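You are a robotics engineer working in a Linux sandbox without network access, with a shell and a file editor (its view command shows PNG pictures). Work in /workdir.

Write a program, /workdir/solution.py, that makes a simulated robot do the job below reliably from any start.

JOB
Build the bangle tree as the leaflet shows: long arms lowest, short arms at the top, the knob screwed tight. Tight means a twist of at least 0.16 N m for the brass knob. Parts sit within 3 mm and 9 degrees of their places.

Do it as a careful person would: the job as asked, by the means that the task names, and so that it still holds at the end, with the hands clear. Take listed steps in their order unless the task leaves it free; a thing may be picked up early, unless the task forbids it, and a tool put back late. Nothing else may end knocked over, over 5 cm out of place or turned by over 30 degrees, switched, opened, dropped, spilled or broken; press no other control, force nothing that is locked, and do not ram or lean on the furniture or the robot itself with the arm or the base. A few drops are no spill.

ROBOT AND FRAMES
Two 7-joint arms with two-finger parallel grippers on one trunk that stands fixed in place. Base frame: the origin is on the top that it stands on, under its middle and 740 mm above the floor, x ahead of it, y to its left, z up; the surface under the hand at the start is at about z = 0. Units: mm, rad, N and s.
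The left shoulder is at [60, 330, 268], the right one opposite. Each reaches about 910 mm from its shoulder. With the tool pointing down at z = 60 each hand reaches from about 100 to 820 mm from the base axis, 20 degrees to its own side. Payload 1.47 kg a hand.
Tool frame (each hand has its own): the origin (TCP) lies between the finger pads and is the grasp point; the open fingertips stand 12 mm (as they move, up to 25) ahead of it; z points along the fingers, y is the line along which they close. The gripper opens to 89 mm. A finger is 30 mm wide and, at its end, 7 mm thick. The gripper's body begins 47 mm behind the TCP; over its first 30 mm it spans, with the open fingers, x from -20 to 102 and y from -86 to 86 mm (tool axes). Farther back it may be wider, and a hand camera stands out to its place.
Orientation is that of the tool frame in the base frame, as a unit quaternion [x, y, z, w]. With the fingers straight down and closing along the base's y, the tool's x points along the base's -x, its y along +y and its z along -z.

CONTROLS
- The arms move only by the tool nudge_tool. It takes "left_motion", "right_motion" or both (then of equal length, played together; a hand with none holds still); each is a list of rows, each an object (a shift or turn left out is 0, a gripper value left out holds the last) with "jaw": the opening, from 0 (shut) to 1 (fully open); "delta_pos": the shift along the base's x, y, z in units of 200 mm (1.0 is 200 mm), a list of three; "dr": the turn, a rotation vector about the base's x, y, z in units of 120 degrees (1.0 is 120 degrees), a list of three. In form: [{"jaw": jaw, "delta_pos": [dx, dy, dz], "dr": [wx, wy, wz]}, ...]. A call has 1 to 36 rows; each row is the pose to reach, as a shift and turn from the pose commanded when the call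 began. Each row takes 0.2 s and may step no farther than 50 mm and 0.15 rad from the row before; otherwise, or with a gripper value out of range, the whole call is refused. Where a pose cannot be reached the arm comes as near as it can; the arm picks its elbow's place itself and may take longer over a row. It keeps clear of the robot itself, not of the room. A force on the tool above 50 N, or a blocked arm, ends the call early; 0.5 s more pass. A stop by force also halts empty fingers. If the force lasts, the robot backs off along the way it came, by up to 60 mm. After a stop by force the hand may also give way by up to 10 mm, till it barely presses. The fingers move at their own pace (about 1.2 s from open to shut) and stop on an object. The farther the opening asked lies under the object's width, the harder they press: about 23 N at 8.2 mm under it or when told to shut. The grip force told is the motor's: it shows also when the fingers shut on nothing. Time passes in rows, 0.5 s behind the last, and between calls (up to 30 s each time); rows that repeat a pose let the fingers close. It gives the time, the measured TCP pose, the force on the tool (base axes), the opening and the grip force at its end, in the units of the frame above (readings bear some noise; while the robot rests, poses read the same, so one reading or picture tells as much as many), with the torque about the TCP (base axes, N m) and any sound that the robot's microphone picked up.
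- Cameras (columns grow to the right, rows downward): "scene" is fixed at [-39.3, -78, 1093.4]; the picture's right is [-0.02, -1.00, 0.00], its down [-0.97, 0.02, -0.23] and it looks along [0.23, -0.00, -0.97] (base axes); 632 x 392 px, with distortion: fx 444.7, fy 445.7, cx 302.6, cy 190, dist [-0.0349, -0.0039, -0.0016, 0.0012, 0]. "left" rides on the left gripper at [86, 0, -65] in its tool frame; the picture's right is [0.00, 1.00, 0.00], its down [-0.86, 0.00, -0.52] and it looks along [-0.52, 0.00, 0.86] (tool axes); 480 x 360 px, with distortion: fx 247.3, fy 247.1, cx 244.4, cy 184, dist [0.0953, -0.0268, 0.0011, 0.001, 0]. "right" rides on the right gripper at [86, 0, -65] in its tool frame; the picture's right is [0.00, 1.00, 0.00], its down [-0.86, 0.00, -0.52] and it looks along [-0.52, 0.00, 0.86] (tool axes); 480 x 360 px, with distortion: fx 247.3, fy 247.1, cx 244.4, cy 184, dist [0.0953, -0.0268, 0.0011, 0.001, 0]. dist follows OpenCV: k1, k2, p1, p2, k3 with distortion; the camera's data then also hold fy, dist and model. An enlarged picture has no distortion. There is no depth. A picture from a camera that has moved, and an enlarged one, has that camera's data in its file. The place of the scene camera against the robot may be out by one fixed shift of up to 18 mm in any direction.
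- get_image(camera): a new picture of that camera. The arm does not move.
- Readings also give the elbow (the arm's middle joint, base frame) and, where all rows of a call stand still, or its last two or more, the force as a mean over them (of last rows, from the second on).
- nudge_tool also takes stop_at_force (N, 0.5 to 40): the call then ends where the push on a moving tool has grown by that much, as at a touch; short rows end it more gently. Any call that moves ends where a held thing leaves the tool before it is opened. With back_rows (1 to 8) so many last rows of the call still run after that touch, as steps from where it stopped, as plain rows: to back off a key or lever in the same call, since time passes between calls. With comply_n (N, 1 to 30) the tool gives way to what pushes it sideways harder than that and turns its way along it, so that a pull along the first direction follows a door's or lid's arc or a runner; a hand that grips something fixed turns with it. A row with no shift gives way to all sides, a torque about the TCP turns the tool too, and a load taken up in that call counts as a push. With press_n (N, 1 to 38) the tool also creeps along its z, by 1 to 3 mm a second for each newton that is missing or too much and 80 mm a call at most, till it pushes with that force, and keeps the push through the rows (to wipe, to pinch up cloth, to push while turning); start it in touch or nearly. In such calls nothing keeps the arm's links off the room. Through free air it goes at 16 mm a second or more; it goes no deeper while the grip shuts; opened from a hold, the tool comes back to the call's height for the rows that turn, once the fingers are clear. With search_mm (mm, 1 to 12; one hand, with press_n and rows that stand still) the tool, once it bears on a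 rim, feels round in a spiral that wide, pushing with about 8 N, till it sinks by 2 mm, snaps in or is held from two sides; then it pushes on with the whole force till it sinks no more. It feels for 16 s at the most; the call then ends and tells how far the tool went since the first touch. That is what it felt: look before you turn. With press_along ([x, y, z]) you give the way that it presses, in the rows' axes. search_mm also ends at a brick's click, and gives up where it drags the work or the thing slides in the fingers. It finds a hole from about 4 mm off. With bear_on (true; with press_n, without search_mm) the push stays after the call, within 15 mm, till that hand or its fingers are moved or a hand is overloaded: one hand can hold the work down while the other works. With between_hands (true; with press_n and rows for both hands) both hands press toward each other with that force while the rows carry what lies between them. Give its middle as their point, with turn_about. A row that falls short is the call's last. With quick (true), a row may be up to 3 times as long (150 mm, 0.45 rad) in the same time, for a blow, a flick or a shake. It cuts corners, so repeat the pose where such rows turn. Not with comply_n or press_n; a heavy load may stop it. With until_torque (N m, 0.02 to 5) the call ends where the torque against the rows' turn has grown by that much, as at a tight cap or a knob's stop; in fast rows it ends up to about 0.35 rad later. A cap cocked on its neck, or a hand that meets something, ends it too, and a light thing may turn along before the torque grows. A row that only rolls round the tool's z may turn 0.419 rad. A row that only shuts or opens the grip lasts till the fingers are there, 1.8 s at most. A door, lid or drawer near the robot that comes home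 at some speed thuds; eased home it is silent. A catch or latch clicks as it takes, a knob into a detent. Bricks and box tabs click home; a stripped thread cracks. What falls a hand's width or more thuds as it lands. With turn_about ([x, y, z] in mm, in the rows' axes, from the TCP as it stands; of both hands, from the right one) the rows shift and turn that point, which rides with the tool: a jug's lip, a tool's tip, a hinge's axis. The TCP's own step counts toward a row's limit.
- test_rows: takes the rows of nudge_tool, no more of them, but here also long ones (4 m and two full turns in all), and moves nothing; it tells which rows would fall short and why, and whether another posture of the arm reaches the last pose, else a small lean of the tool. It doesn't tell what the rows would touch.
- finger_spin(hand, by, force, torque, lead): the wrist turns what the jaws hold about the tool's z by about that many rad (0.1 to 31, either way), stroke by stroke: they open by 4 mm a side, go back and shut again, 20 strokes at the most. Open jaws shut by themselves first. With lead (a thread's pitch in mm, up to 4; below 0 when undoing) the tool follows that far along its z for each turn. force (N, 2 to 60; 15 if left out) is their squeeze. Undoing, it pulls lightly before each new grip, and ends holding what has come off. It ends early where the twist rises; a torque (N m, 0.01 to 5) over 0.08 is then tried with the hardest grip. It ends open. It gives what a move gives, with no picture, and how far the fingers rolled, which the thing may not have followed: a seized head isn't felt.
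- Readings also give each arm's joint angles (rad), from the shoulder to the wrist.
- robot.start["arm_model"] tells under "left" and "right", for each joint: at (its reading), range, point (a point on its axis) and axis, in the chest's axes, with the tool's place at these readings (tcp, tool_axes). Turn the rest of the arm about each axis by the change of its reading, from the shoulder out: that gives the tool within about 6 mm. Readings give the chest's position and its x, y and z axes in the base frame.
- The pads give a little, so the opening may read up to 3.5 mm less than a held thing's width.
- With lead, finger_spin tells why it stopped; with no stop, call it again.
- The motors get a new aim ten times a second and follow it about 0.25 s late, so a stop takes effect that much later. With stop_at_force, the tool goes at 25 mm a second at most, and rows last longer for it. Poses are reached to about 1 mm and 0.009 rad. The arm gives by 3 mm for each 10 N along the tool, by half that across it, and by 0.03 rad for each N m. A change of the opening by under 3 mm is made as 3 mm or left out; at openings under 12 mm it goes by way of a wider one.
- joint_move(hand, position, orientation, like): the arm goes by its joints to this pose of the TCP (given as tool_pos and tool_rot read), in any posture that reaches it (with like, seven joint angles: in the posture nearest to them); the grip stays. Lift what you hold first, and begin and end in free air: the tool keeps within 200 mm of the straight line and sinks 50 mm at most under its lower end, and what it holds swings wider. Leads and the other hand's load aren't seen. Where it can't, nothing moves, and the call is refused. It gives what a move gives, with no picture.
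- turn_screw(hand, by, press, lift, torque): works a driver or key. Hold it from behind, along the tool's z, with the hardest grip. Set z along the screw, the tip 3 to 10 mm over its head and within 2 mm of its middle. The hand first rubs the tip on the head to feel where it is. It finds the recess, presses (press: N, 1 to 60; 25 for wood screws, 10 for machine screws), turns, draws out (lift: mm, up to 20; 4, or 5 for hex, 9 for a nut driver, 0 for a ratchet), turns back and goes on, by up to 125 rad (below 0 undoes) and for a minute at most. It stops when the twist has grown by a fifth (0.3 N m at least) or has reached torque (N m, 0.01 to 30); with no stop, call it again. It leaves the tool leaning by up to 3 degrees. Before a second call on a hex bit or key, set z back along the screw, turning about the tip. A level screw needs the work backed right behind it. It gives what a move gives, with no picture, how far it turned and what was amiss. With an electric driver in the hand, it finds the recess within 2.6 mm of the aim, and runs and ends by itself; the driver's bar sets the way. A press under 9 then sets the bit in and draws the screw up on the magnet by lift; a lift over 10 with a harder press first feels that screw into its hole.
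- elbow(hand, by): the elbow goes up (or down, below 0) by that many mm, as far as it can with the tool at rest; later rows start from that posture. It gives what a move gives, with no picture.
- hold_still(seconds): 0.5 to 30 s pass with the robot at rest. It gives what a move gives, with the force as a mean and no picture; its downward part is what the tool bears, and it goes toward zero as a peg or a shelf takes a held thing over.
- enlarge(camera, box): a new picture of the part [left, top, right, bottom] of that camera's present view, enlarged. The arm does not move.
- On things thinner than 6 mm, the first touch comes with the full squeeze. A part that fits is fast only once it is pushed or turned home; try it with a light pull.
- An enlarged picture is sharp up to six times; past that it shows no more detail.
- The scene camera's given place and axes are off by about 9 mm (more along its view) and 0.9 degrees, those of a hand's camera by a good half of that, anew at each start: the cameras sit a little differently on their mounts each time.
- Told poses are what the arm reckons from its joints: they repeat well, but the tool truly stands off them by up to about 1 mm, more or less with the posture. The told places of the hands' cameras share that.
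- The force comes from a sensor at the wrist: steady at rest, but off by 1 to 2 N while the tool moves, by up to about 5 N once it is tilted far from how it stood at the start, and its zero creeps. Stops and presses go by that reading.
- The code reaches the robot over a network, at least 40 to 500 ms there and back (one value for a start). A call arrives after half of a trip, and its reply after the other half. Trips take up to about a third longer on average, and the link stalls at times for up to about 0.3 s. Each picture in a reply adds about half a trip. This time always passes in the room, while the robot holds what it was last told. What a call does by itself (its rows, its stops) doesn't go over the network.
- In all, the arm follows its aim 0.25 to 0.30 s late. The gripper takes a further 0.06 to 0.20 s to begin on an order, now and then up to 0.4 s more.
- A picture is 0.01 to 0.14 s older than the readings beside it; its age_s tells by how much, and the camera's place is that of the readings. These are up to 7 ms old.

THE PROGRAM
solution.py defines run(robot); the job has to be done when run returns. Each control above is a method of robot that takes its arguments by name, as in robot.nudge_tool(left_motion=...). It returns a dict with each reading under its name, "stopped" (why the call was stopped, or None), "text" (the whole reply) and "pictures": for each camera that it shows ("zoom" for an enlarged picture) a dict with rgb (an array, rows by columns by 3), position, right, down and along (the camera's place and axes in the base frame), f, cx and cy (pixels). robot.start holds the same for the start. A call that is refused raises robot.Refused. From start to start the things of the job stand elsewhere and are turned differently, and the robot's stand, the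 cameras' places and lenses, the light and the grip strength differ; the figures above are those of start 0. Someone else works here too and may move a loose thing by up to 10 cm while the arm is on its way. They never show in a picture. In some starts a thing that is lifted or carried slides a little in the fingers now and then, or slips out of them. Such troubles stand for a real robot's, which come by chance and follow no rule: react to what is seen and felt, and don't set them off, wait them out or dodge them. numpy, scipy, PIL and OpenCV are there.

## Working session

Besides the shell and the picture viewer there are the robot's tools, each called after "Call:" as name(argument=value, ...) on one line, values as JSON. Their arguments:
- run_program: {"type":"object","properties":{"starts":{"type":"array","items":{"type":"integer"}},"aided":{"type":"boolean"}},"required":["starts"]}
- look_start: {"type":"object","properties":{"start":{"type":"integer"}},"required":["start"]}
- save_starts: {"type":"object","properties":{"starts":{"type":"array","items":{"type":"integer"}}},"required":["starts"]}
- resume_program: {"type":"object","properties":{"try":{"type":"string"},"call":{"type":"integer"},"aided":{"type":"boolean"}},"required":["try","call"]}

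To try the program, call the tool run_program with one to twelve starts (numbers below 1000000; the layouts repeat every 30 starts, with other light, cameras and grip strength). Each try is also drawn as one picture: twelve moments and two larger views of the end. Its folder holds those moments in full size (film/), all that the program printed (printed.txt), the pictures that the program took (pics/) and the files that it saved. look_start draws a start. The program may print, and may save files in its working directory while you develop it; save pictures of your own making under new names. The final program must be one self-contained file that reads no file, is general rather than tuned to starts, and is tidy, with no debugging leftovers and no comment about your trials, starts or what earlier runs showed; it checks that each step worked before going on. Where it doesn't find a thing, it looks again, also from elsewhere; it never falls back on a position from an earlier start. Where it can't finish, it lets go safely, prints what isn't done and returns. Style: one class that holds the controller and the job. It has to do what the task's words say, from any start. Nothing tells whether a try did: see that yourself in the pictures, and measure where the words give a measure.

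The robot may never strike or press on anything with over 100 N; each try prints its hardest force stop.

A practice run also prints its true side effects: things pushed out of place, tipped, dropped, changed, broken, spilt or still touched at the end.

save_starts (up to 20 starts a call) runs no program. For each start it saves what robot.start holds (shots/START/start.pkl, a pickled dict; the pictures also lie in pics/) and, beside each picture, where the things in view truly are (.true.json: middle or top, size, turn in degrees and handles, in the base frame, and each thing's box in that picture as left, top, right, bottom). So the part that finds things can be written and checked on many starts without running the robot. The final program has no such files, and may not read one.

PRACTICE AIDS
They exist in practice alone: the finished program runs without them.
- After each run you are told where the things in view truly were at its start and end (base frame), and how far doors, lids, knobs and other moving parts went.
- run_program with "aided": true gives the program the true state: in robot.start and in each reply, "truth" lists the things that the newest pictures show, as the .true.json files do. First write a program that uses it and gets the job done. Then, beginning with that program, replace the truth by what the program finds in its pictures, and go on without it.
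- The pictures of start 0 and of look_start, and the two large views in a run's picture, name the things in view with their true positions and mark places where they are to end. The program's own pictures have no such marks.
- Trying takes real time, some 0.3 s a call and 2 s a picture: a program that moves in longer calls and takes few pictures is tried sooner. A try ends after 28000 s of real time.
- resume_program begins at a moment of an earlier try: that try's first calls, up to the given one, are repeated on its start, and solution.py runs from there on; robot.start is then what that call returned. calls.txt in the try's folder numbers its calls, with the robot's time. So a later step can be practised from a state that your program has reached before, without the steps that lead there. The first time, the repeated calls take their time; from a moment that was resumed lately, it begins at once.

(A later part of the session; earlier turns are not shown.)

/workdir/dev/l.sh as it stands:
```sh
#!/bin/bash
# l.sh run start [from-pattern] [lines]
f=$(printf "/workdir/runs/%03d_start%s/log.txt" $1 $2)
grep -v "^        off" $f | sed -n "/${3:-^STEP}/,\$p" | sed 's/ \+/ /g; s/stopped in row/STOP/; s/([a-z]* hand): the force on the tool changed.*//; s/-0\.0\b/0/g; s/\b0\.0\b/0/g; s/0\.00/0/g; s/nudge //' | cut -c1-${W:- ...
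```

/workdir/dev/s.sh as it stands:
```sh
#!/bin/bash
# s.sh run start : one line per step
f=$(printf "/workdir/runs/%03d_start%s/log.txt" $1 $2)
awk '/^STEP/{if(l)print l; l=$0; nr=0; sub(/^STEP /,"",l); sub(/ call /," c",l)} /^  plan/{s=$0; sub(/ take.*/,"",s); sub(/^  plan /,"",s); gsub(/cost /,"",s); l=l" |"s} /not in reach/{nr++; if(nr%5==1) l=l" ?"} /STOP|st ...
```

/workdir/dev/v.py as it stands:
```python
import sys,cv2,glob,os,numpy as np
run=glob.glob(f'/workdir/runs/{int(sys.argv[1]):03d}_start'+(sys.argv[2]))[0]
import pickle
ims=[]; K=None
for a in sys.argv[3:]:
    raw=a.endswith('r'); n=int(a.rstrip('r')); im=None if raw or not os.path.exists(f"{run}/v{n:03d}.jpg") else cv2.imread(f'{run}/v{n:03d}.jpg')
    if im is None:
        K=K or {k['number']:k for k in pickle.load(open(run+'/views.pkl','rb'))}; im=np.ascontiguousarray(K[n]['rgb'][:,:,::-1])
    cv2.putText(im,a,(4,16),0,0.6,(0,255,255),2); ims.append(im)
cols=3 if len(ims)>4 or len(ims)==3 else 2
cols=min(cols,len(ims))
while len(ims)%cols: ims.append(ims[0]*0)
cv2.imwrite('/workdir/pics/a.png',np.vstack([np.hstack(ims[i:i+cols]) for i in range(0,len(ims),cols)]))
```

Call:
run_program(starts=[2,3,4,8,9,13,16,29])

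```text
start 2: the program ran to its end; ended at 420 s after 233 calls; force stops 0; side effects: tree arm3 is still touched; picture: runs/024_start2/film.png
truly, at the start (base frame, mm): marble foot middle [280.0, -95.0, 98.0], turned -90.0 degrees; pin dish middle [371.0, -268.0, 20.0], turned -109.0 degrees; pale hub middle [150.0, -133.0, 11.0], turned 165.0 degrees; long arm middle [355.0, 59.0, 14.0], turned 5.0 degrees; long arm middle [337.0, 99.0, 14.0], turned -5.0 degrees; long arm middle [322.0, 200.0, 14.0], turned -10.0 degrees; long arm middle [463.0, 224.0, 14.0], turned 152.0 degrees; spool middle [412.0, -76.0, 16.0], turned 65.0 degrees; dark hub middle [481.0, -458.0, 11.0], turned -97.0 degrees; medium arm middle [472.0, 150.0, 14.0], turned -2.0 degrees; medium arm middle [304.0, 305.0, 14.0], turned 43.0 degrees; medium arm middle [364.0, 15.0, 14.0], turned 3.0 degrees; medium arm middle [141.0, 89.0, 14.0], turned -10.0 degrees; spool middle [199.0, -229.0, 16.0], turned 62.0 degrees; pale hub middle [317.0, -487.0, 11.0], turned 26.0 degrees; short arm middle [143.0, 153.0, 14.0], turned -14.0 degrees
truly, at the end (base frame, mm): marble foot middle [280.0, -95.0, 98.0], turned -90.0 degrees; pin dish middle [280.0, -96.0, 36.0], turned 40.0 degrees; pale hub middle [150.0, -133.0, 11.0], turned 165.0 degrees; long arm middle [355.0, 59.0, 14.0], turned 5.0 degrees; long arm middle [279.0, -31.0, 72.0], turned 92.0 degrees; long arm middle [343.0, -93.0, 72.0], turned 2.0 degrees; long arm middle [463.0, 219.0, 14.0], turned 152.0 degrees; spool middle [240.0, 140.0, 16.0], turned 64.0 degrees; dark hub middle [481.0, -458.0, 11.0], turned -97.0 degrees; medium arm middle [472.0, 150.0, 14.0], turned -2.0 degrees; medium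 arm middle [304.0, 305.0, 14.0], turned 43.0 degrees; medium arm middle [140.0, -20.0, 14.0], turned 47.0 degrees; medium arm middle [141.0, 89.0, 14.0], turned -10.0 degrees; pale hub middle [280.0, -95.0, 67.0], turned 92.0 degrees; short arm middle [143.0, 153.0, 14.0], turned -14.0 degrees; short arm middle [267.0, 245.0, 14.0], turned -4.0 degrees
Setback: the left hand fell short
Setback: the left hand fell short
Setback: the left hand fell short
Setback: the left hand fell short
Setback: the left hand fell short
Setback: the left hand fell short
Setback: the left hand fell short
Setback: the left hand fell short
Setback: the left hand fell short
Setback: the left hand fell short
Setback: the left hand fell short
Setback: the left hand fell short
Setback: the left hand fell short
Not done; not on the tree: long arm, long arm, spool, dark hub, medium arm, medium arm, medium arm, medium arm, spool, pale hub, short arm, short arm, short arm, short arm, knob

start 3: the program ran to its end; ended at 1294 s after 862 calls; force stops 0; side effects: none; picture: runs/024_start3/film.png
truly, at the start (base frame, mm): marble foot middle [230.0, -365.0, 98.0], turned -63.0 degrees; pin dish middle [370.0, -614.0, 20.0], turned 102.0 degrees; pale hub middle [47.0, -553.0, 11.0], turned -175.0 degrees; long arm middle [361.0, -372.0, 14.0], turned 82.0 degrees; long arm middle [306.0, -201.0, 14.0], turned -1.0 degrees; long arm middle [282.0, -146.0, 14.0], turned -177.0 degrees; long arm middle [512.0, -108.0, 14.0], turned -19.0 degrees; spool middle [404.0, -483.0, 16.0], turned -83.0 degrees; dark hub middle [192.0, -540.0, 11.0], turned -34.0 degrees; medium arm middle [354.0, -102.0, 14.0], turned -8.0 degrees; medium arm middle [343.0, -28.0, 14.0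], turned 92.0 degrees; spool middle [144.0, -731.0, 16.0], turned 86.0 degrees; pale hub middle [343.0, -752.0, 11.0], turned 62.0 degrees; short arm middle [243.0, -100.0, 14.0], turned 19.0 degrees; short arm middle [127.0, -13.0, 14.0], turned -5.0 degrees; short arm middle [255.0, 19.0, 14.0], turned -33.0 degrees
truly, at the end (base frame, mm): marble foot middle [221.0, -626.0, 98.0], turned -107.0 degrees; pin dish middle [221.0, -625.0, 36.0], turned 56.0 degrees; pale hub middle [47.0, -553.0, 11.0], turned -175.0 degrees; long arm middle [203.0, -687.0, 73.0], turned -107.0 degrees; long arm middle [282.0, -645.0, 73.0], turned -17.0 degrees; long arm middle [239.0, -566.0, 72.0], turned 73.0 degrees; long arm middle [161.0, -608.0, 73.0], turned 164.0 degrees; spool middle [404.0, -483.0, 16.0], turned -83.0 degrees; dark hub middle [221.0, -626.0, 121.0], turned -152.0 degrees; medium arm middle [247.0, -673.0, 127.0], turned -62.0 degrees; medium arm middle [383.0, -238.0, 6.0], turned 89.0 degrees; medium arm middle [269.0, -600.0, 127.0], turned 28.0 degrees; medium arm middle [174.0, -651.0, 127.0], turned -152.0 degrees; spool middle [222.0, -627.0, 94.0], turned 110.0 degrees; pale hub middle [221.0, -626.0, 67.0], turned 163.0 degrees; short arm middle [107.0, -128.0, 14.0], turned 154.0 degrees
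Setback: the dark hub has shifted in the fingers
Setback: the medium arm has shifted in the fingers
Setback: the right hand was stopped: stopped in row 17 (right hand): the held thing left the tool; the commanded pose is now the measured one
Setback: the medium arm isn't where it was
Setback: the medium arm isn't where it was
Setback: the medium arm doesn't go into its place
Setback: the medium arm doesn't go into its place
Setback: the medium arm met something on the table
Setback: the medium arm isn't where it was
Setback: the left hand fell short
Setback: the left hand fell short
Setback: the left hand fell short
Setback: the left hand fell short
Setback: the left hand fell short
Setback: the left hand fell short
Setback: the left hand fell short
Setback: the left hand fell short
Setback: the left hand fell short
Setback: the left hand fell short
Setback: the left hand fell short
Not done; not on the tree: medium arm, spool, pale hub, short arm, short arm, short arm, short arm, knob

start 4: the program ran to its end; ended at 1439 s after 763 calls; force stops 0; side effects: none; picture: runs/024_start4/film.png
truly, at the start (base frame, mm): marble foot middle [277.0, 30.0, 98.0], turned -3.0 degrees; pin dish middle [397.0, -138.0, 20.0], turned -177.0 degrees; pale hub middle [121.0, 89.0, 11.0], turned -85.0 degrees; long arm middle [429.0, 175.0, 14.0], turned -102.0 degrees; long arm middle [322.0, 211.0, 14.0], turned 1.0 degrees; long arm middle [404.0, 293.0, 14.0], turned -7.0 degrees; long arm middle [355.0, 344.0, 14.0], turned -174.0 degrees; spool middle [417.0, -22.0, 16.0], turned 145.0 degrees; dark hub middle [454.0, -271.0, 11.0], turned -180.0 degrees; medium arm middle [488.0, 360.0, 14.0], turned 29.0 degrees; medium arm middle [503.0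, 469.0, 14.0], turned 17.0 degrees; medium arm middle [119.0, 193.0, 14.0], turned -13.0 degrees; medium arm middle [196.0, 263.0, 14.0], turned 176.0 degrees; spool middle [218.0, -191.0, 16.0], turned -51.0 degrees; pale hub middle [245.0, -332.0, 11.0], turned -59.0 degrees; short arm middle [166.0, 322.0, 14.0], turned 34.0 degrees
truly, at the end (base frame, mm): marble foot middle [277.0, 30.0, 98.0], turned -3.0 degrees; pin dish middle [277.0, 30.0, 36.0], turned -106.0 degrees; pale hub middle [277.0, 30.0, 67.0], turned -93.0 degrees; long arm middle [274.0, -33.0, 72.0], turned -93.0 degrees; long arm middle [280.0, 93.0, 72.0], turned 87.0 degrees; long arm middle [340.0, 27.0, 73.0], turned -3.0 degrees; long arm middle [441.0, -125.0, 14.0], turned 141.0 degrees; spool middle [417.0, -22.0, 16.0], turned 145.0 degrees; dark hub middle [454.0, -271.0, 11.0], turned -180.0 degrees; medium arm middle [488.0, 360.0, 14.0], turned 29.0 degrees; medium arm middle [503.0, 469.0, 14.0], turned 17.0 degrees; medium arm middle [119.0, 193.0, 14.0], turned -13.0 degrees; medium arm middle [196.0, 263.0, 14.0], turned 176.0 degrees; spool middle [218.0, -191.0, 16.0], turned -51.0 degrees; pale hub middle [245.0, -332.0, 11.0], turned -59.0 degrees; short arm middle [310.0, 415.0, 14.0], turned 168.0 degrees
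Setback: the dish isn't where it was
Setback: there is no way past the camera's pole
Setback: there is no way past the camera's pole
Setback: there is no way past the camera's pole
Setback: there is no way past the camera's pole
Setback: there is no way past the camera's pole
Setback: there is no way past the camera's pole
Setback: there is no way past the camera's pole
Setback: there is no way past the camera's pole
Setback: the long arm met something on the table
Setback: there is no way past the camera's pole
Setback: there is no way past the camera's pole
Setback: there is no way past the camera's pole
Setback: there is no way past the camera's pole
Setback: there is no way past the camera's pole
Setback: there is no way past the camera's pole
Setback: there is no way past the camera's pole
Setback: there is no way past the camera's pole
Setback: there is no way past the camera's pole
Not done; not on the tree: long arm, spool, dark hub, medium arm, medium arm, medium arm, medium arm, spool, pale hub, short arm, short arm, short arm, short arm, knob

start 8: the program ran to its end; ended at 1640 s after 1049 calls; force stops 0; side effects: none; picture: runs/024_start8/film.png
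truly, at the start (base frame, mm): marble foot middle [231.0, -461.0, 98.0], turned 13.0 degrees; pin dish middle [418.0, -672.0, 20.0], turned -78.0 degrees; pale hub middle [199.0, -814.0, 11.0], turned -80.0 degrees; long arm middle [399.0, -353.0, 14.0], turned -31.0 degrees; long arm middle [396.0, -260.0, 14.0], turned 24.0 degrees; long arm middle [360.0, -195.0, 14.0], turned -2.0 degrees; long arm middle [403.0, -153.0, 14.0], turned 0.0 degrees; spool middle [517.0, -806.0, 16.0], turned -109.0 degrees; dark hub middle [57.0, -606.0, 11.0], turned 73.0 degrees; medium arm middle [406.0, -113.0, 14.0], turned -5.0 degrees; medium arm middle [493.0, -21.0, 14.0], turned 71.0 degrees; medium arm middle [232.0, -243.0, 14.0], turned -3.0 degrees; spool middle [262.0, -672.0, 16.0], turned 158.0 degrees; pale hub middle [333.0, -809.0, 11.0], turned -121.0 degrees; short arm middle [217.0, -194.0, 14.0], turned 180.0 degrees; short arm middle [118.0, -206.0, 14.0], turned 4.0 degrees
truly, at the end (base frame, mm): marble foot middle [311.0, -552.0, 98.0], turned 4.0 degrees; pin dish middle [311.0, -552.0, 36.0], turned 15.0 degrees; pale hub middle [311.0, -552.0, 67.0], turned 4.0 degrees; long arm middle [374.0, -548.0, 73.0], turned 4.0 degrees; long arm middle [315.0, -615.0, 73.0], turned -86.0 degrees; long arm middle [307.0, -489.0, 72.0], turned 94.0 degrees; long arm middle [248.0, -557.0, 72.0], turned -176.0 degrees; spool middle [517.0, -806.0, 16.0], turned -109.0 degrees; dark hub middle [310.0, -552.0, 121.0], turned 49.0 degrees; medium arm middle [346.0, -511.0, 127.0], turned 49.0 degrees; medium arm middle [351.0, -587.0, 127.0], turned -41.0 degrees; medium arm middle [421.0, -326.0, 14.0], turned 114.0 degrees; medium arm middle [275.0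, -592.0, 127.0], turned -131.0 degrees; spool middle [311.0, -553.0, 94.0], turned 177.0 degrees; pale hub middle [333.0, -809.0, 11.0], turned -121.0 degrees; short arm middle [217.0, -194.0, 14.0], turned 180.0 degrees
Setback: the medium arm doesn't go into its place
Setback: the medium arm doesn't go into its place
Setback: the medium arm has shifted in the fingers
Setback: the medium arm has shifted in the fingers
Setback: the medium arm has shifted in the fingers
Setback: the medium arm has shifted in the fingers
Setback: the medium arm has shifted in the fingers
Setback: the medium arm has shifted in the fingers
Setback: the medium arm has shifted in the fingers
Setback: the medium arm has shifted in the fingers
Setback: the medium arm has shifted in the fingers
Not done; not on the tree: medium arm, spool, pale hub, short arm, short arm, short arm, short arm, knob

start 9: the program ran to its end; ended at 1501 s after 972 calls; force stops 0; side effects: none; picture: runs/024_start9/film.png
truly, at the start (base frame, mm): marble foot middle [217.0, -345.0, 98.0], turned 15.0 degrees; pin dish middle [383.0, -537.0, 20.0], turned -132.0 degrees; pale hub middle [428.0, -343.0, 11.0], turned 177.0 degrees; long arm middle [397.0, -163.0, 14.0], turned -23.0 degrees; long arm middle [343.0, -263.0, 14.0], turned -87.0 degrees; long arm middle [357.0, -94.0, 14.0], turned 4.0 degrees; long arm middle [430.0, -45.0, 14.0], turned -2.0 degrees; spool middle [233.0, -498.0, 16.0], turned -78.0 degrees; dark hub middle [154.0, -510.0, 11.0], turned 105.0 degrees; medium arm middle [453.0, 18.0, 14.0], turned 15.0 degrees; medium arm middle [377.0, 41.0, 14.0], turned 75.0 degrees; medium arm middle [61.0, -256.0, 14.0], turned -178.0 degrees; medium arm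 middle [99.0, -214.0, 14.0], turned 3.0 degrees; short arm middle [169.0, -127.0, 14.0], turned 35.0 degrees; short arm middle [146.0, -56.0, 14.0], turned -15.0 degrees; short arm middle [174.0, 5.0, 14.0], turned -172.0 degrees
truly, at the end (base frame, mm): marble foot middle [343.0, -490.0, 98.0], turned 16.0 degrees; pin dish middle [343.0, -490.0, 36.0], turned -86.0 degrees; pale hub middle [428.0, -343.0, 11.0], turned 177.0 degrees; long arm middle [283.0, -509.0, 72.0], turned -162.0 degrees; long arm middle [324.0, -430.0, 72.0], turned 108.0 degrees; long arm middle [362.0, -550.0, 72.0], turned -72.0 degrees; long arm middle [403.0, -471.0, 73.0], turned 18.0 degrees; spool middle [343.0, -491.0, 94.0], turned 163.0 degrees; dark hub middle [342.0, -489.0, 121.0], turned 151.0 degrees; medium arm middle [389.0, -516.0, 127.0], turned -29.0 degrees; medium arm middle [237.0, -677.0, 14.0], turned 119.0 degrees; medium arm middle [99.0, -214.0, 14.0], turned 3.0 degrees; spool middle [429.0, -671.0, 16.0], turned 7.0 degrees; pale hub middle [343.0, -490.0, 67.0], turned -72.0 degrees; short arm middle [169.0, -127.0, 14.0], turned 35.0 degrees; short arm middle [146.0, -56.0, 14.0], turned -15.0 degrees
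Setback: the foot isn't where it was
Setback: the right hand was stopped: stopped in row 9 (right hand): the held thing left the tool; the commanded pose is now the measured one
Setback: the medium arm has shifted in the fingers
Setback: the medium arm has shifted in the fingers
Setback: the medium arm has shifted in the fingers
Setback: the medium arm has shifted in the fingers
Setback: the medium arm has shifted in the fingers
Setback: the medium arm has shifted in the fingers
Setback: the medium arm has shifted in the fingers
Setback: the medium arm has shifted in the fingers
Setback: the medium arm has shifted in the fingers
Setback: the medium arm has shifted in the fingers
Setback: the medium arm has shifted in the fingers
Setback: the medium arm has shifted in the fingers
Not done; not on the tree: medium arm, medium arm, medium arm, spool, pale hub, short arm, short arm, short arm, short arm, knob

start 13: the program ran to its end; ended at 2127 s after 1086 calls; force stops 0; side effects: none; picture: runs/024_start13/film.png
truly, at the start (base frame, mm): marble foot middle [202.0, -490.0, 98.0], turned 86.0 degrees; pin dish middle [368.0, -244.0, 20.0], turned -128.0 degrees; pale hub middle [196.0, -193.0, 11.0], turned 157.0 degrees; long arm middle [372.0, -86.0, 14.0], turned 0.0 degrees; long arm middle [420.0, -45.0, 14.0], turned -8.0 degrees; long arm middle [454.0, 6.0, 14.0], turned -5.0 degrees; long arm middle [296.0, 45.0, 14.0], turned 5.0 degrees; spool middle [373.0, -540.0, 16.0], turned -40.0 degrees; dark hub middle [192.0, -645.0, 11.0], turned 21.0 degrees; medium arm middle [413.0, 57.0, 14.0], turned 2.0 degrees; medium arm middle [474.0, 150.0, 14.0], turned -159.0 degrees; medium arm middle [178.0, -109.0, 14.0], turned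 26.0 degrees; medium arm middle [32.0, -131.0, 14.0], turned -168.0 degrees; spool middle [308.0, -649.0, 16.0], turned -54.0 degrees; pale hub middle [207.0, -316.0, 11.0], turned 74.0 degrees; short arm middle [267.0, -94.0, 14.0], turned -89.0 degrees
truly, at the end (base frame, mm): marble foot middle [343.0, -510.0, 98.0], turned 103.0 degrees; pin dish middle [343.0, -509.0, 36.0], turned 95.0 degrees; pale hub middle [343.0, -510.0, 67.0], turned 103.0 degrees; long arm middle [404.0, -495.0, 72.0], turned 13.0 degrees; long arm middle [329.0, -448.0, 72.0], turned 103.0 degrees; long arm middle [281.0, -524.0, 72.0], turned -167.0 degrees; long arm middle [357.0, -572.0, 73.0], turned -77.0 degrees; spool middle [344.0, -510.0, 94.0], turned 169.0 degrees; dark hub middle [343.0, -510.0, 121.0], turned -30.0 degrees; medium arm middle [389.0, -537.0, 127.0], turned -30.0 degrees; medium arm middle [474.0, 155.0, 14.0], turned -158.0 degrees; medium arm middle [316.0, -557.0, 127.0], turned -120.0 degrees; medium arm middle [32.0, -131.0, 14.0], turned -168.0 degrees; spool middle [581.0, -599.0, 16.0], turned -54.0 degrees; pale hub middle [207.0, -316.0, 11.0], turned 74.0 degrees; short arm middle [267.0, -94.0, 14.0], turned -89.0 degrees
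Setback: the right hand was stopped: stopped in row 11 (right hand): the held thing left the tool; the commanded pose is now the measured one
Setback: the right hand was stopped: stopped in row 13 (right hand): the held thing left the tool; the commanded pose is now the measured one
Setback: the medium arm has shifted in the fingers
Setback: the medium arm has shifted in the fingers
Setback: the medium arm has shifted in the fingers
Setback: the medium arm has shifted in the fingers
Setback: the medium arm has shifted in the fingers
Setback: the medium arm has shifted in the fingers
Setback: the medium arm has shifted in the fingers
Setback: the medium arm has shifted in the fingers
Setback: the medium arm has shifted in the fingers
Setback: the medium arm has shifted in the fingers
Setback: the medium arm has shifted in the fingers
Setback: the medium arm has shifted in the fingers
Not done; not on the tree: medium arm, medium arm, spool, pale hub, short arm, short arm, short arm, short arm, knob

start 16: the program ran to its end; ended at 1288 s after 754 calls; force stops 0; side effects: none; picture: runs/024_start16/film.png
truly, at the start (base frame, mm): marble foot middle [361.0, -140.0, 98.0], turned 174.0 degrees; pin dish middle [403.0, -356.0, 20.0], turned 65.0 degrees; pale hub middle [178.0, -139.0, 11.0], turned -76.0 degrees; long arm middle [457.0, 29.0, 14.0], turned -79.0 degrees; long arm middle [421.0, 112.0, 14.0], turned 0.0 degrees; long arm middle [495.0, 156.0, 14.0], turned -4.0 degrees; long arm middle [420.0, 197.0, 14.0], turned 1.0 degrees; spool middle [348.0, 7.0, 16.0], turned -12.0 degrees; dark hub middle [198.0, -242.0, 11.0], turned -57.0 degrees; medium arm middle [355.0, 287.0, 14.0], turned 98.0 degrees; medium arm middle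 [559.0, 254.0, 14.0], turned 65.0 degrees; medium arm middle [236.0, 45.0, 14.0], turned 1.0 degrees; medium arm middle [139.0, -4.0, 14.0], turned -5.0 degrees; spool middle [91.0, -238.0, 16.0], turned -80.0 degrees; pale hub middle [267.0, -439.0, 11.0], turned 107.0 degrees; short arm middle [285.0, 125.0, 14.0], turned 36.0 degrees
truly, at the end (base frame, mm): marble foot middle [361.0, -140.0, 98.0], turned 174.0 degrees; pin dish middle [360.0, -141.0, 36.0], turned 151.0 degrees; pale hub middle [178.0, -139.0, 11.0], turned -76.0 degrees; long arm middle [424.0, -147.0, 73.0], turned -6.0 degrees; long arm middle [367.0, -78.0, 73.0], turned 84.0 degrees; long arm middle [298.0, -134.0, 73.0], turned 174.0 degrees; long arm middle [354.0, -203.0, 73.0], turned -96.0 degrees; spool middle [361.0, -140.0, 94.0], turned -111.0 degrees; dark hub middle [360.0, -140.0, 121.0], turned 38.0 degrees; medium arm middle [352.0, 292.0, 14.0], turned 98.0 degrees; medium arm middle [403.0, -107.0, 127.0], turned 38.0 degrees; medium arm middle [393.0, -182.0, 127.0], turned -52.0 degrees; medium arm middle [327.0, -98.0, 127.0], turned 128.0 degrees; spool middle [91.0, -238.0, 16.0], turned -80.0 degrees; pale hub middle [361.0, -141.0, 67.0], turned 174.0 degrees; short arm middle [285.0, 125.0, 14.0], turned 36.0 degrees
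Setback: the medium arm has shifted in the fingers
Setback: the medium arm has shifted in the fingers
Setback: the medium arm has shifted in the fingers
Setback: the medium arm has shifted in the fingers
Setback: the medium arm has shifted in the fingers
Setback: the medium arm has shifted in the fingers
Setback: the medium arm has shifted in the fingers
Setback: there is no place to put the medium arm down
Setback: there is no place to put the medium arm down
Setback: there is no place to put the medium arm down
Setback: there is no place to put the medium arm down
Setback: there is no place to put the medium arm down
Not done; not on the tree: medium arm, spool, pale hub, short arm, short arm, short arm, short arm, knob

start 29: the program ran to its end; ended at 1321 s after 794 calls; force stops 0; side effects: none; picture: runs/024_start29/film.png
truly, at the start (base frame, mm): marble foot middle [427.0, 92.0, 98.0], turned 1.0 degrees; pin dish middle [440.0, -145.0, 20.0], turned 90.0 degrees; pale hub middle [263.0, 72.0, 11.0], turned 35.0 degrees; long arm middle [443.0, 208.0, 14.0], turned 7.0 degrees; long arm middle [426.0, 261.0, 14.0], turned -10.0 degrees; long arm middle [466.0, 328.0, 14.0], turned 17.0 degrees; long arm middle [335.0, 308.0, 14.0], turned -175.0 degrees; spool middle [220.0, -103.0, 16.0], turned 74.0 degrees; dark hub middle [184.0, -200.0, 11.0], turned 55.0 degrees; medium arm middle [355.0, 368.0, 14.0], turned 12.0 degrees; medium arm middle [473.0, 479.0, 14.0], turned -87.0 degrees; medium arm middle [306.0, 173.0, 14.0], turned -108.0 degrees; medium arm middle [173.0, 232.0, 14.0], turned -152.0 degrees; spool middle [180.0, -28.0, 16.0], turned 88.0 degrees; pale hub middle [289.0, -305.0, 11.0], turned 156.0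 degrees; short arm middle [180.0, 300.0, 14.0], turned -17.0 degrees
truly, at the end (base frame, mm): marble foot middle [346.0, -20.0, 98.0], turned 2.0 degrees; pin dish middle [346.0, -20.0, 36.0], turned 23.0 degrees; pale hub middle [347.0, -19.0, 175.0], turned 1.0 degrees; long arm middle [410.0, -17.0, 73.0], turned 2.0 degrees; long arm middle [349.0, -82.0, 73.0], turned -88.0 degrees; long arm middle [344.0, 44.0, 73.0], turned 92.0 degrees; long arm middle [284.0, -22.0, 73.0], turned -178.0 degrees; spool middle [347.0, -19.0, 148.0], turned 70.0 degrees; dark hub middle [346.0, -20.0, 121.0], turned 136.0 degrees; medium arm middle [384.0, -57.0, 127.0], turned -44.0 degrees; medium arm middle [384.0, 19.0, 127.0], turned 46.0 degrees; medium arm middle [309.0, -58.0, 127.0], turned -134.0 degrees; medium arm middle [308.0, 18.0, 127.0], turned 136.0 degrees; spool middle [346.0, -20.0, 94.0], turned -30.0 degrees; pale hub middle [347.0, -19.0, 67.0], turned -88.0 degrees; short arm middle [346.0, 25.0, 181.0], turned 91.0 degrees
The tree is built and its knob is tight.
```

```bash
cd /workdir; for s in 2 3 4 8 9 13 16 29; do tail -1 runs/024_start$s/log.txt | cut -c1-22; done | tr '\n' ' '; echo; for s in 8 9 13 16; do dev/s.sh 24 $s | grep -m1 "shifted"; done; c=$(grep -n -m1 "has shifted" runs/024_start16/log.txt | cut -d: -f1); sed -n "$((c-13)),$((c))p" runs/024_start16/log.txt | sed 's/ \+/ /g' | cut -c1-150; for s in 8 9 13 16; do grep -B1 "has shifted" runs/024_start$s/log.txt | grep fit | head -3| cut -c1-80; done
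```

```text
wall 789 cpu 83 {'nudg wall 2401 cpu 136 {'nu wall 2115 cpu 138 {'nu wall 2985 cpu 161 {'nu wall 2576 cpu 160 {'nu wall 3687 cpu 177 {'nu wall 2400 cpu 123 {'nu wall 2997 cpu 134 {'nu 
11 medium arm t 1018.2 c643 |medium arm right tree 1.6 !!the medium arm has shifted in the fingers s
9 medium arm t 696.3 c425 |medium arm right tree 3.6 s !!the medium arm has shifted in the fingers s
10 medium arm t 1034.2 c539 |medium arm right tree 2.3 !!the medium arm has shifted in the fingers
11 medium arm t 671.5 c413 |medium arm left tree 2.1 !!the medium arm has shifted in the fingers s
 t688.4 l nudge 21 [313.8 -178.0 236.1|38.0 0.2 179.9] F [ 0.7 -0.6 -0.3] o 7.9 j3 1.1 j7 2.1 e 500 
 fit [84] [] share 0.78 n 659 (0.56 -0.44 0.29|0.20 -0.04 -0.47) [361.0 -139.7 0.3|83.3 -0.0 0.2]
 t691.5 l nudge 4 [313.7 -177.1 180.5|37.9 0.2 179.9] F [ 0.6 -0.3 -0.4] o 7.9 j3 1.1 j7 2.2 e 489 
 t693.0 l nudge 4 [279.9 -133.3 180.0|38.3 0.2 179.9] F [ 0.6 -0.5 -0.6] o 7.9 j3 1.3 j7 2.2 e 519 
 fit [85] ['medium arm'] share 0.83 n 109 (-0.05 0.49 -0.22|-0.01 -0.29 0.01) [284.6 -130.5 153.8|-141.6 -0.4 0.1]
 t696.0 l nudge 5 [348.4 -220.0 179.6|38.2 0.1 179.9] F [ 0.4 -0.2 -0.5] o 7.9 j3 1.0 j7 2.1 e 455 
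 fit [86] ['medium arm'] share 0.89 n 118 (-0.05 0.01 0.08|-0.00 0.05 0.00) [353.3 -216.7 153.5|-141.6 -0.3 0.2]
 fit [85, 86] ['dark hub'] share 0.81 n 440 (0.03 -0.73 0.47|0.02 -0.01 0.68) [361.1 -139.7 110.5|128.9 -0.0 0.0]
 t699.5 l nudge 7 [314.1 -176.8 163.9|39.0 -0.2 -179.7] F [ 0.5 -0.7 -0.6] o 7.9 j3 1.1 j7 2.2 e 485 
 t700.4 l nudge 1 [314.3 -176.7 160.9|39.0 -0.2 -179.7] F [ 0.7 -0.7 -0.3] o 7.9 j3 1.1 j7 2.2 e 484 
 t703.8 l nudge 14 [315.3 -176.5 144.0|39.0 -0.2 -179.7] F [ 0.4 -0.7 -0.6] o 7.9 j3 1.1 j7 2.2 e 478 
 t705.5 l nudge 5 [314.5 -176.8 140.5|39.0 -0.4 -179.7] F [ 0.3 -0.4 2.1] o 7.9 j3 1.1 j7 2.2 e 477 
 fit [87] ['medium arm'] share 0.00 n 0 (-0.00 0.00 0.00|0.00 0.00 0.00) [319.8 -173.3 114.0|-141.1 0.2 -0.3]
PRINT Setback: the medium arm has shifted in the fingers
      fit [128] ['medium arm'] share 0.00 n 0 (0.00 0.00 0.00|-0.00 -0.00 0.00) 
      fit [137] ['medium arm'] share 0.00 n 0 (0.00 0.00 0.00|-0.00 -0.00 0.00) 
      fit [146] ['medium arm'] share 0.00 n 0 (0.00 0.00 0.00|-0.00 0.00 0.00) [
      fit [90] ['medium arm'] share 0.00 n 0 (0.00 0.00 0.00|0.00 0.00 0.00) [29
      fit [99] ['medium arm'] share 0.00 n 0 (0.00 0.00 0.00|0.00 -0.00 -0.00) [
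      fit [108] ['medium arm'] share 0.00 n 0 (0.00 0.00 0.00|-0.00 -0.00 -0.00)
      fit [107] ['medium arm'] share 0.00 n 0 (0.00 -0.00 0.00|-0.00 -0.00 0.00)
      fit [116] ['medium arm'] share 0.00 n 0 (0.00 0.00 0.00|-0.00 0.00 0.00) [
      fit [125] ['medium arm'] share 0.00 n 0 (0.00 0.00 0.00|0.00 -0.00 0.00) [
      fit [87] ['medium arm'] share 0.00 n 0 (-0.00 0.00 0.00|0.00 0.00 0.00) [3
      fit [96] ['medium arm'] share 0.00 n 0 (0.00 0.00 0.00|-0.00 -0.00 0.00) [
      fit [105] ['medium arm'] share 0.00 n 0 (0.00 0.00 0.00|-0.00 0.00 -0.00) 
```

```bash
cd /workdir && python3 dev/v.py 24 16 84 86 87r
```

```text
(no output)
```

View /workdir/pics/a.png

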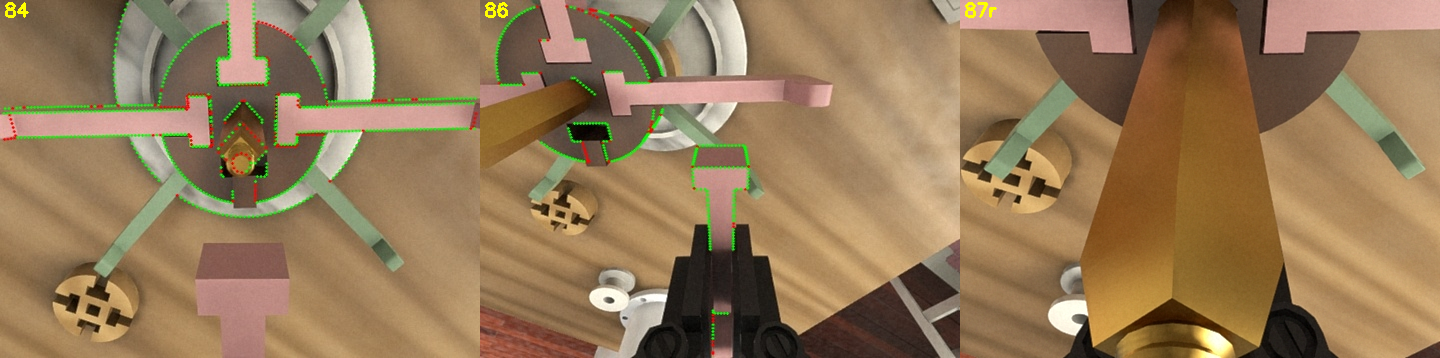

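```bash
cd /workdir && W=200 dev/l.sh 24 2 "^STEP 4" 22; echo; dev/s.sh 24 4 | cut -c1-150 | head -16
```

```text
STEP 4 long arm t 383.6 call 210
 t386.3 r 7 [288.1 -46.1 399.0|80.3 7.8 180.0] F [-0.8 0.3 -0.2] o 16.8 j3 -0.1 j7 -0.4 e 565 
 t390.2 r joint 0 [31.7 -658.8 400.4|-94.9 0.1 -179.9] F [-0.5 0. -0.3] o 16.8 j3 0 j7 0 e 554 
 plan long arm left tree cost 4.3 take [460.9 225.9 31.7|-28.1 -30.0 180.0] give [214.6 -96.9 91.7|1.9 -30.0 180.0]
 t391.4 l 1 [31.1 659.1 399.5|95.1 0.2 -179.9] F [ 0.7 -0.2 0.5] o 22.4 j3 0 j7 0 e 554 
 t396.8 l 24 [460.3 224.2 87.3|-27.7 -29.9 -179.8] F [ 0.8 -0.2 0.8] o 22.4 j3 0.5 j7 -1.6 e 562 
 fit [42] ['long arm'] share 0.97 n 199 (-0.25 -0.06 -0.16|-0.01 0.01 0.19) [462.5 223.1 -0.2|152.1 0 0]
 t399.3 l 3 [460.3 224.6 66.7|-27.7 -29.9 -179.8] F [ 0.7 -0.2 0.7] o 22.4 j3 0.5 j7 -2.0 e 556 
 t401.5 l 8 [460.8 223.9 32.0|-28.1 -29.9 -180.0] F [ 0.9 -0.2 0.7] o 22.4 j3 0.3 j7 -2.5 e 544 
 t402.7 l 1 [460.9 223.9 32.0|-28.1 -29.9 -180.0] F [ 0.9 -0.1 0.6] o 8.0 j3 0.3 j7 -2.5 e 544 
 t406.7 l 19 [255.1 -75.5 237.3|-1.2 -30.0 179.8] F [ 0.5 -0.1 0.4] o 8.0 j3 0.4 j7 -1.3 e 530 left hand out of reach, approached as far as the arm can: row 16 (row 16: the arm would meet the other ar
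PRINT Setback: the left hand fell short
 t407.5 l 3 [255.3 -75.2 237.2|-1.3 -30.0 179.8] F [ 0.4 -0.1 0.3] o 8.0 j3 0.4 j7 -1.3 e 530 left hand out of reach, approached as far as the arm can: row 1 (row 1: the arm would meet the other arm; 
PRINT Setback: the left hand fell short
 t408.3 l 3 [255.3 -75.2 237.1|-1.3 -30.0 179.8] F [ 0.4 -0.1 0.4] o 8.0 j3 0.4 j7 -1.3 e 530 left hand out of reach, approached as far as the arm can: row 1 (row 1: the arm would meet the other arm; 
PRINT Setback: the left hand fell short
 t409.1 l 3 [255.3 -75.2 237.1|-1.3 -30.0 179.8] F [0.4 0. 0.4] o 8.0 j3 0.4 j7 -1.3 e 530 left hand out of reach, approached as far as the arm can: row 1 (row 1: the arm would meet the other arm; sho
PRINT Setback: the left hand fell short
 t409.9 l 3 [255.3 -75.2 237.1|-1.3 -30.0 179.8] F [0.4 0. 0.3] o 8.0 j3 0.4 j7 -1.3 e 530 left hand out of reach, approached as far as the arm can: row 1 (row 1: the arm would meet the other arm; sho
PRINT Setback: the left hand fell short
 t410.7 l 3 [255.3 -75.2 237.1|-1.3 -30.0 179.8] F [0.4 0. 0.4] o 8.0 j3 0.4 j7 -1.3 e 530 left hand out of reach, approached as far as the arm can: row 1 (row 1: the arm would meet the other arm; sho
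PRINT Setback: the left hand fell short

0 - t 0.0 c0
0 - t 141.2 c54
0 dish t 141.2 c54 |dish right tree 1.4 !!the dish isn't where it was
0 dish t 178.6 c75 |dish right tree 1.4 s
1 pale hub t 232.8 c101 |pale hub right tree 1.4 s
2 long arm t 282.6 c127 |long arm right tree 2.2
3 long arm t 334.8 c159 |long arm right tree 2.8 !!there is no way past the camera's pole s
3 long arm t 389.4 c190 |long arm right tree 2.8 !!there is no way past the camera's pole s
3 long arm t 445.5 c221 |long arm right tree 2.8 !!there is no way past the camera's pole
3 long arm t 500.5 c252 |long arm right tree 2.8 !!there is no way past the camera's pole
3 long arm t 555.9 c283 |long arm right tree 2.8 !!there is no way past the camera's pole s
3 long arm t 611.1 c314 |long arm right tree 2.8 !!there is no way past the camera's pole s
3 long arm t 666.4 c345 |long arm right tree 2.8 !!there is no way past the camera's pole s
3 long arm t 722.1 c376 |long arm right tree 2.7
4 long arm t 776.7 c408 |long arm left tree 3.1
5 long arm t 835.0 c442 ? |long arm left DETOUR 5.4 s
```

```bash
cd /workdir && for s in 3 9 13; do grep -B3 "^PRINT.*left the tool" runs/024_start$s/log.txt | grep -v "^--" | sed 's/ \+/ /g' | cut -c1-120; grep -B12 "^PRINT.*left the tool" runs/024_start$s/log.txt | grep plan | cut -c1-140; done; echo; dev/s.sh 24 3 | sed -n '10,22p' | cut -c1-140; dev/l.sh 24 4 "^STEP 3 long arm t 389" 3 | grep plan
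```

```text
PRINT Setback: the medium arm has shifted in the fingers
 t784.4 r nudge 6 [192.2 -573.3 268.6|-61.2 -0.1 179.9] F [ 0.4 -1.5 -0.1] o 7.9 j3 -0.6 j7 0.5 e 490 
 t788.6 r nudge 21 [389.1 -99.3 241.4|-85.1 -0.4 -179.9] F [ 0.6 -1.5 -0.2] o 0.0 j3 0.4 j7 2.0 e 564 heard: thud|stoppe
PRINT Setback: the right hand was stopped: stopped in row 17 (right hand): the held thing left the tool; the commanded p
 t483.6 r nudge 7 [343.3 -264.8 31.4|93.1 -29.8 179.7] F [ 0.7 -1.5 0.1] o 22.0 j3 -0.2 j7 -2.5 e 563 
 t485.1 r nudge 1 [343.1 -264.8 31.3|93.1 -29.8 179.7] F [ 0.6 -1.6 0. ] o 7.9 j3 -0.2 j7 -2.5 e 563 
 t489.1 r nudge 29 [347.6 -293.7 80.0|63.9 -29.8 179.8] F [ 0.5 -1.3 0.2] o 0.0 j3 -1.0 j7 -1.3 e 520 stopped in row 9 (
PRINT Setback: the right hand was stopped: stopped in row 9 (right hand): the held thing left the tool; the commanded po
  plan long arm right tree cost 7.1 take [342.2 -263.0 31.7|93.0 -30.0 180.0] give [323.6 -426.2 91.7|-72.4 -30.0 180.0]
 t328.7 r nudge 7 [209.1 -192.5 27.9|7.7 40.2 -179.8] F [0. 0.1 0. ] o 71.8 j3 1.7 j7 -0.5 e 410 
 t331.0 r nudge 1 [209.2 -192.5 28.1|7.7 40.2 -179.8] F [0.3 0.3 0.3] o 57.7 j3 1.7 j7 -0.5 e 410 
 t334.2 r nudge 18 [351.8 -351.0 163.7|-26.5 39.9 -179.9] F [-0.2 0.2 -0.4] o 24.8 j3 1.5 j7 -0.5 e 448 stopped in row 1
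PRINT Setback: the right hand was stopped: stopped in row 11 (right hand): the held thing left the tool; the commanded p
 t835.4 r nudge 8 [108.3 -627.0 28.2|-144.0 40.2 179.7] F [ 0.1 -0.4 -0.6] o 72.2 j3 -0.9 j7 0.1 e 520 
 t837.6 r nudge 1 [108.3 -626.8 27.9|-143.8 39.8 179.9] F [ 0.1 -0.7 -0.4] o 58.1 j3 -0.9 j7 0.1 e 521 
 t841.1 r nudge 25 [220.1 -608.2 129.5|-90.0 39.8 179.9] F [-0.3 0.3 -0.1] o 13.7 j3 -0.8 j7 0.1 e 542 stopped in row 13
PRINT Setback: the right hand was stopped: stopped in row 13 (right hand): the held thing left the tool; the commanded p
  plan pale hub right tree cost 1.5 take [209.7 -191.5 28.2|7.4 40.0 180.0] give [351.0 -521.2 84.2|-47.5 40.0 180.0]
  plan dark hub right tree cost 2.2 take [109.7 -628.4 28.2|-143.6 40.0 180.0] give [355.2 -515.5 138.2|-17.5 40.0 180.0]

6 spool t 541.9 c320 |spool right tree 7.1 s
7 dark hub t 587.3 c346 ? |dark hub right tree 2.1 !!the dark hub has shifted in the fingers s
7 dark hub t 652.8 c384 |dark hub right tree 1.9 s
8 medium arm t 698.8 c410 |medium arm right tree 2.0
9 medium arm t 745.2 c442 |medium arm right tree 2.8 !!the medium arm has shifted in the fingers s s !!the right hand was stopped: stopped i
9 medium arm t 839.2 c505 |medium arm right tree 2.5
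9 medium arm t 847.5 c510 |medium arm right tree 2.5 !!the medium arm isn't where it was ?
9 medium arm t 872.9 c532 |medium arm right tree 2.7 !!the medium arm isn't where it was ?
9 medium arm t 908.9 c558 |medium arm right tree 4.8 s s s s s s s s s !!the medium arm doesn't go into its place s
9 medium arm t 1019.6 c644 |medium arm right tree 1.5
10 medium arm t 1065.8 c676 |medium arm right tree 5.8 s s s s s s s s s !!the medium arm doesn't go into its place ? s !!the medium arm met
10 medium arm t 1176.8 c761 |medium arm right tree 1.9 s s s s s s
11 medium arm t 1258.7 c827 ? ? |medium arm left DETOUR 7.3 !!the medium arm isn't where it was !!the left hand fell short !!the left hand f
 plan long arm right tree cost 2.8 take [427.3 173.2 31.7|77.8 -30.0 180.0] give [210.9 33.3 91.7|-2.9 -30.0 180.0]
```

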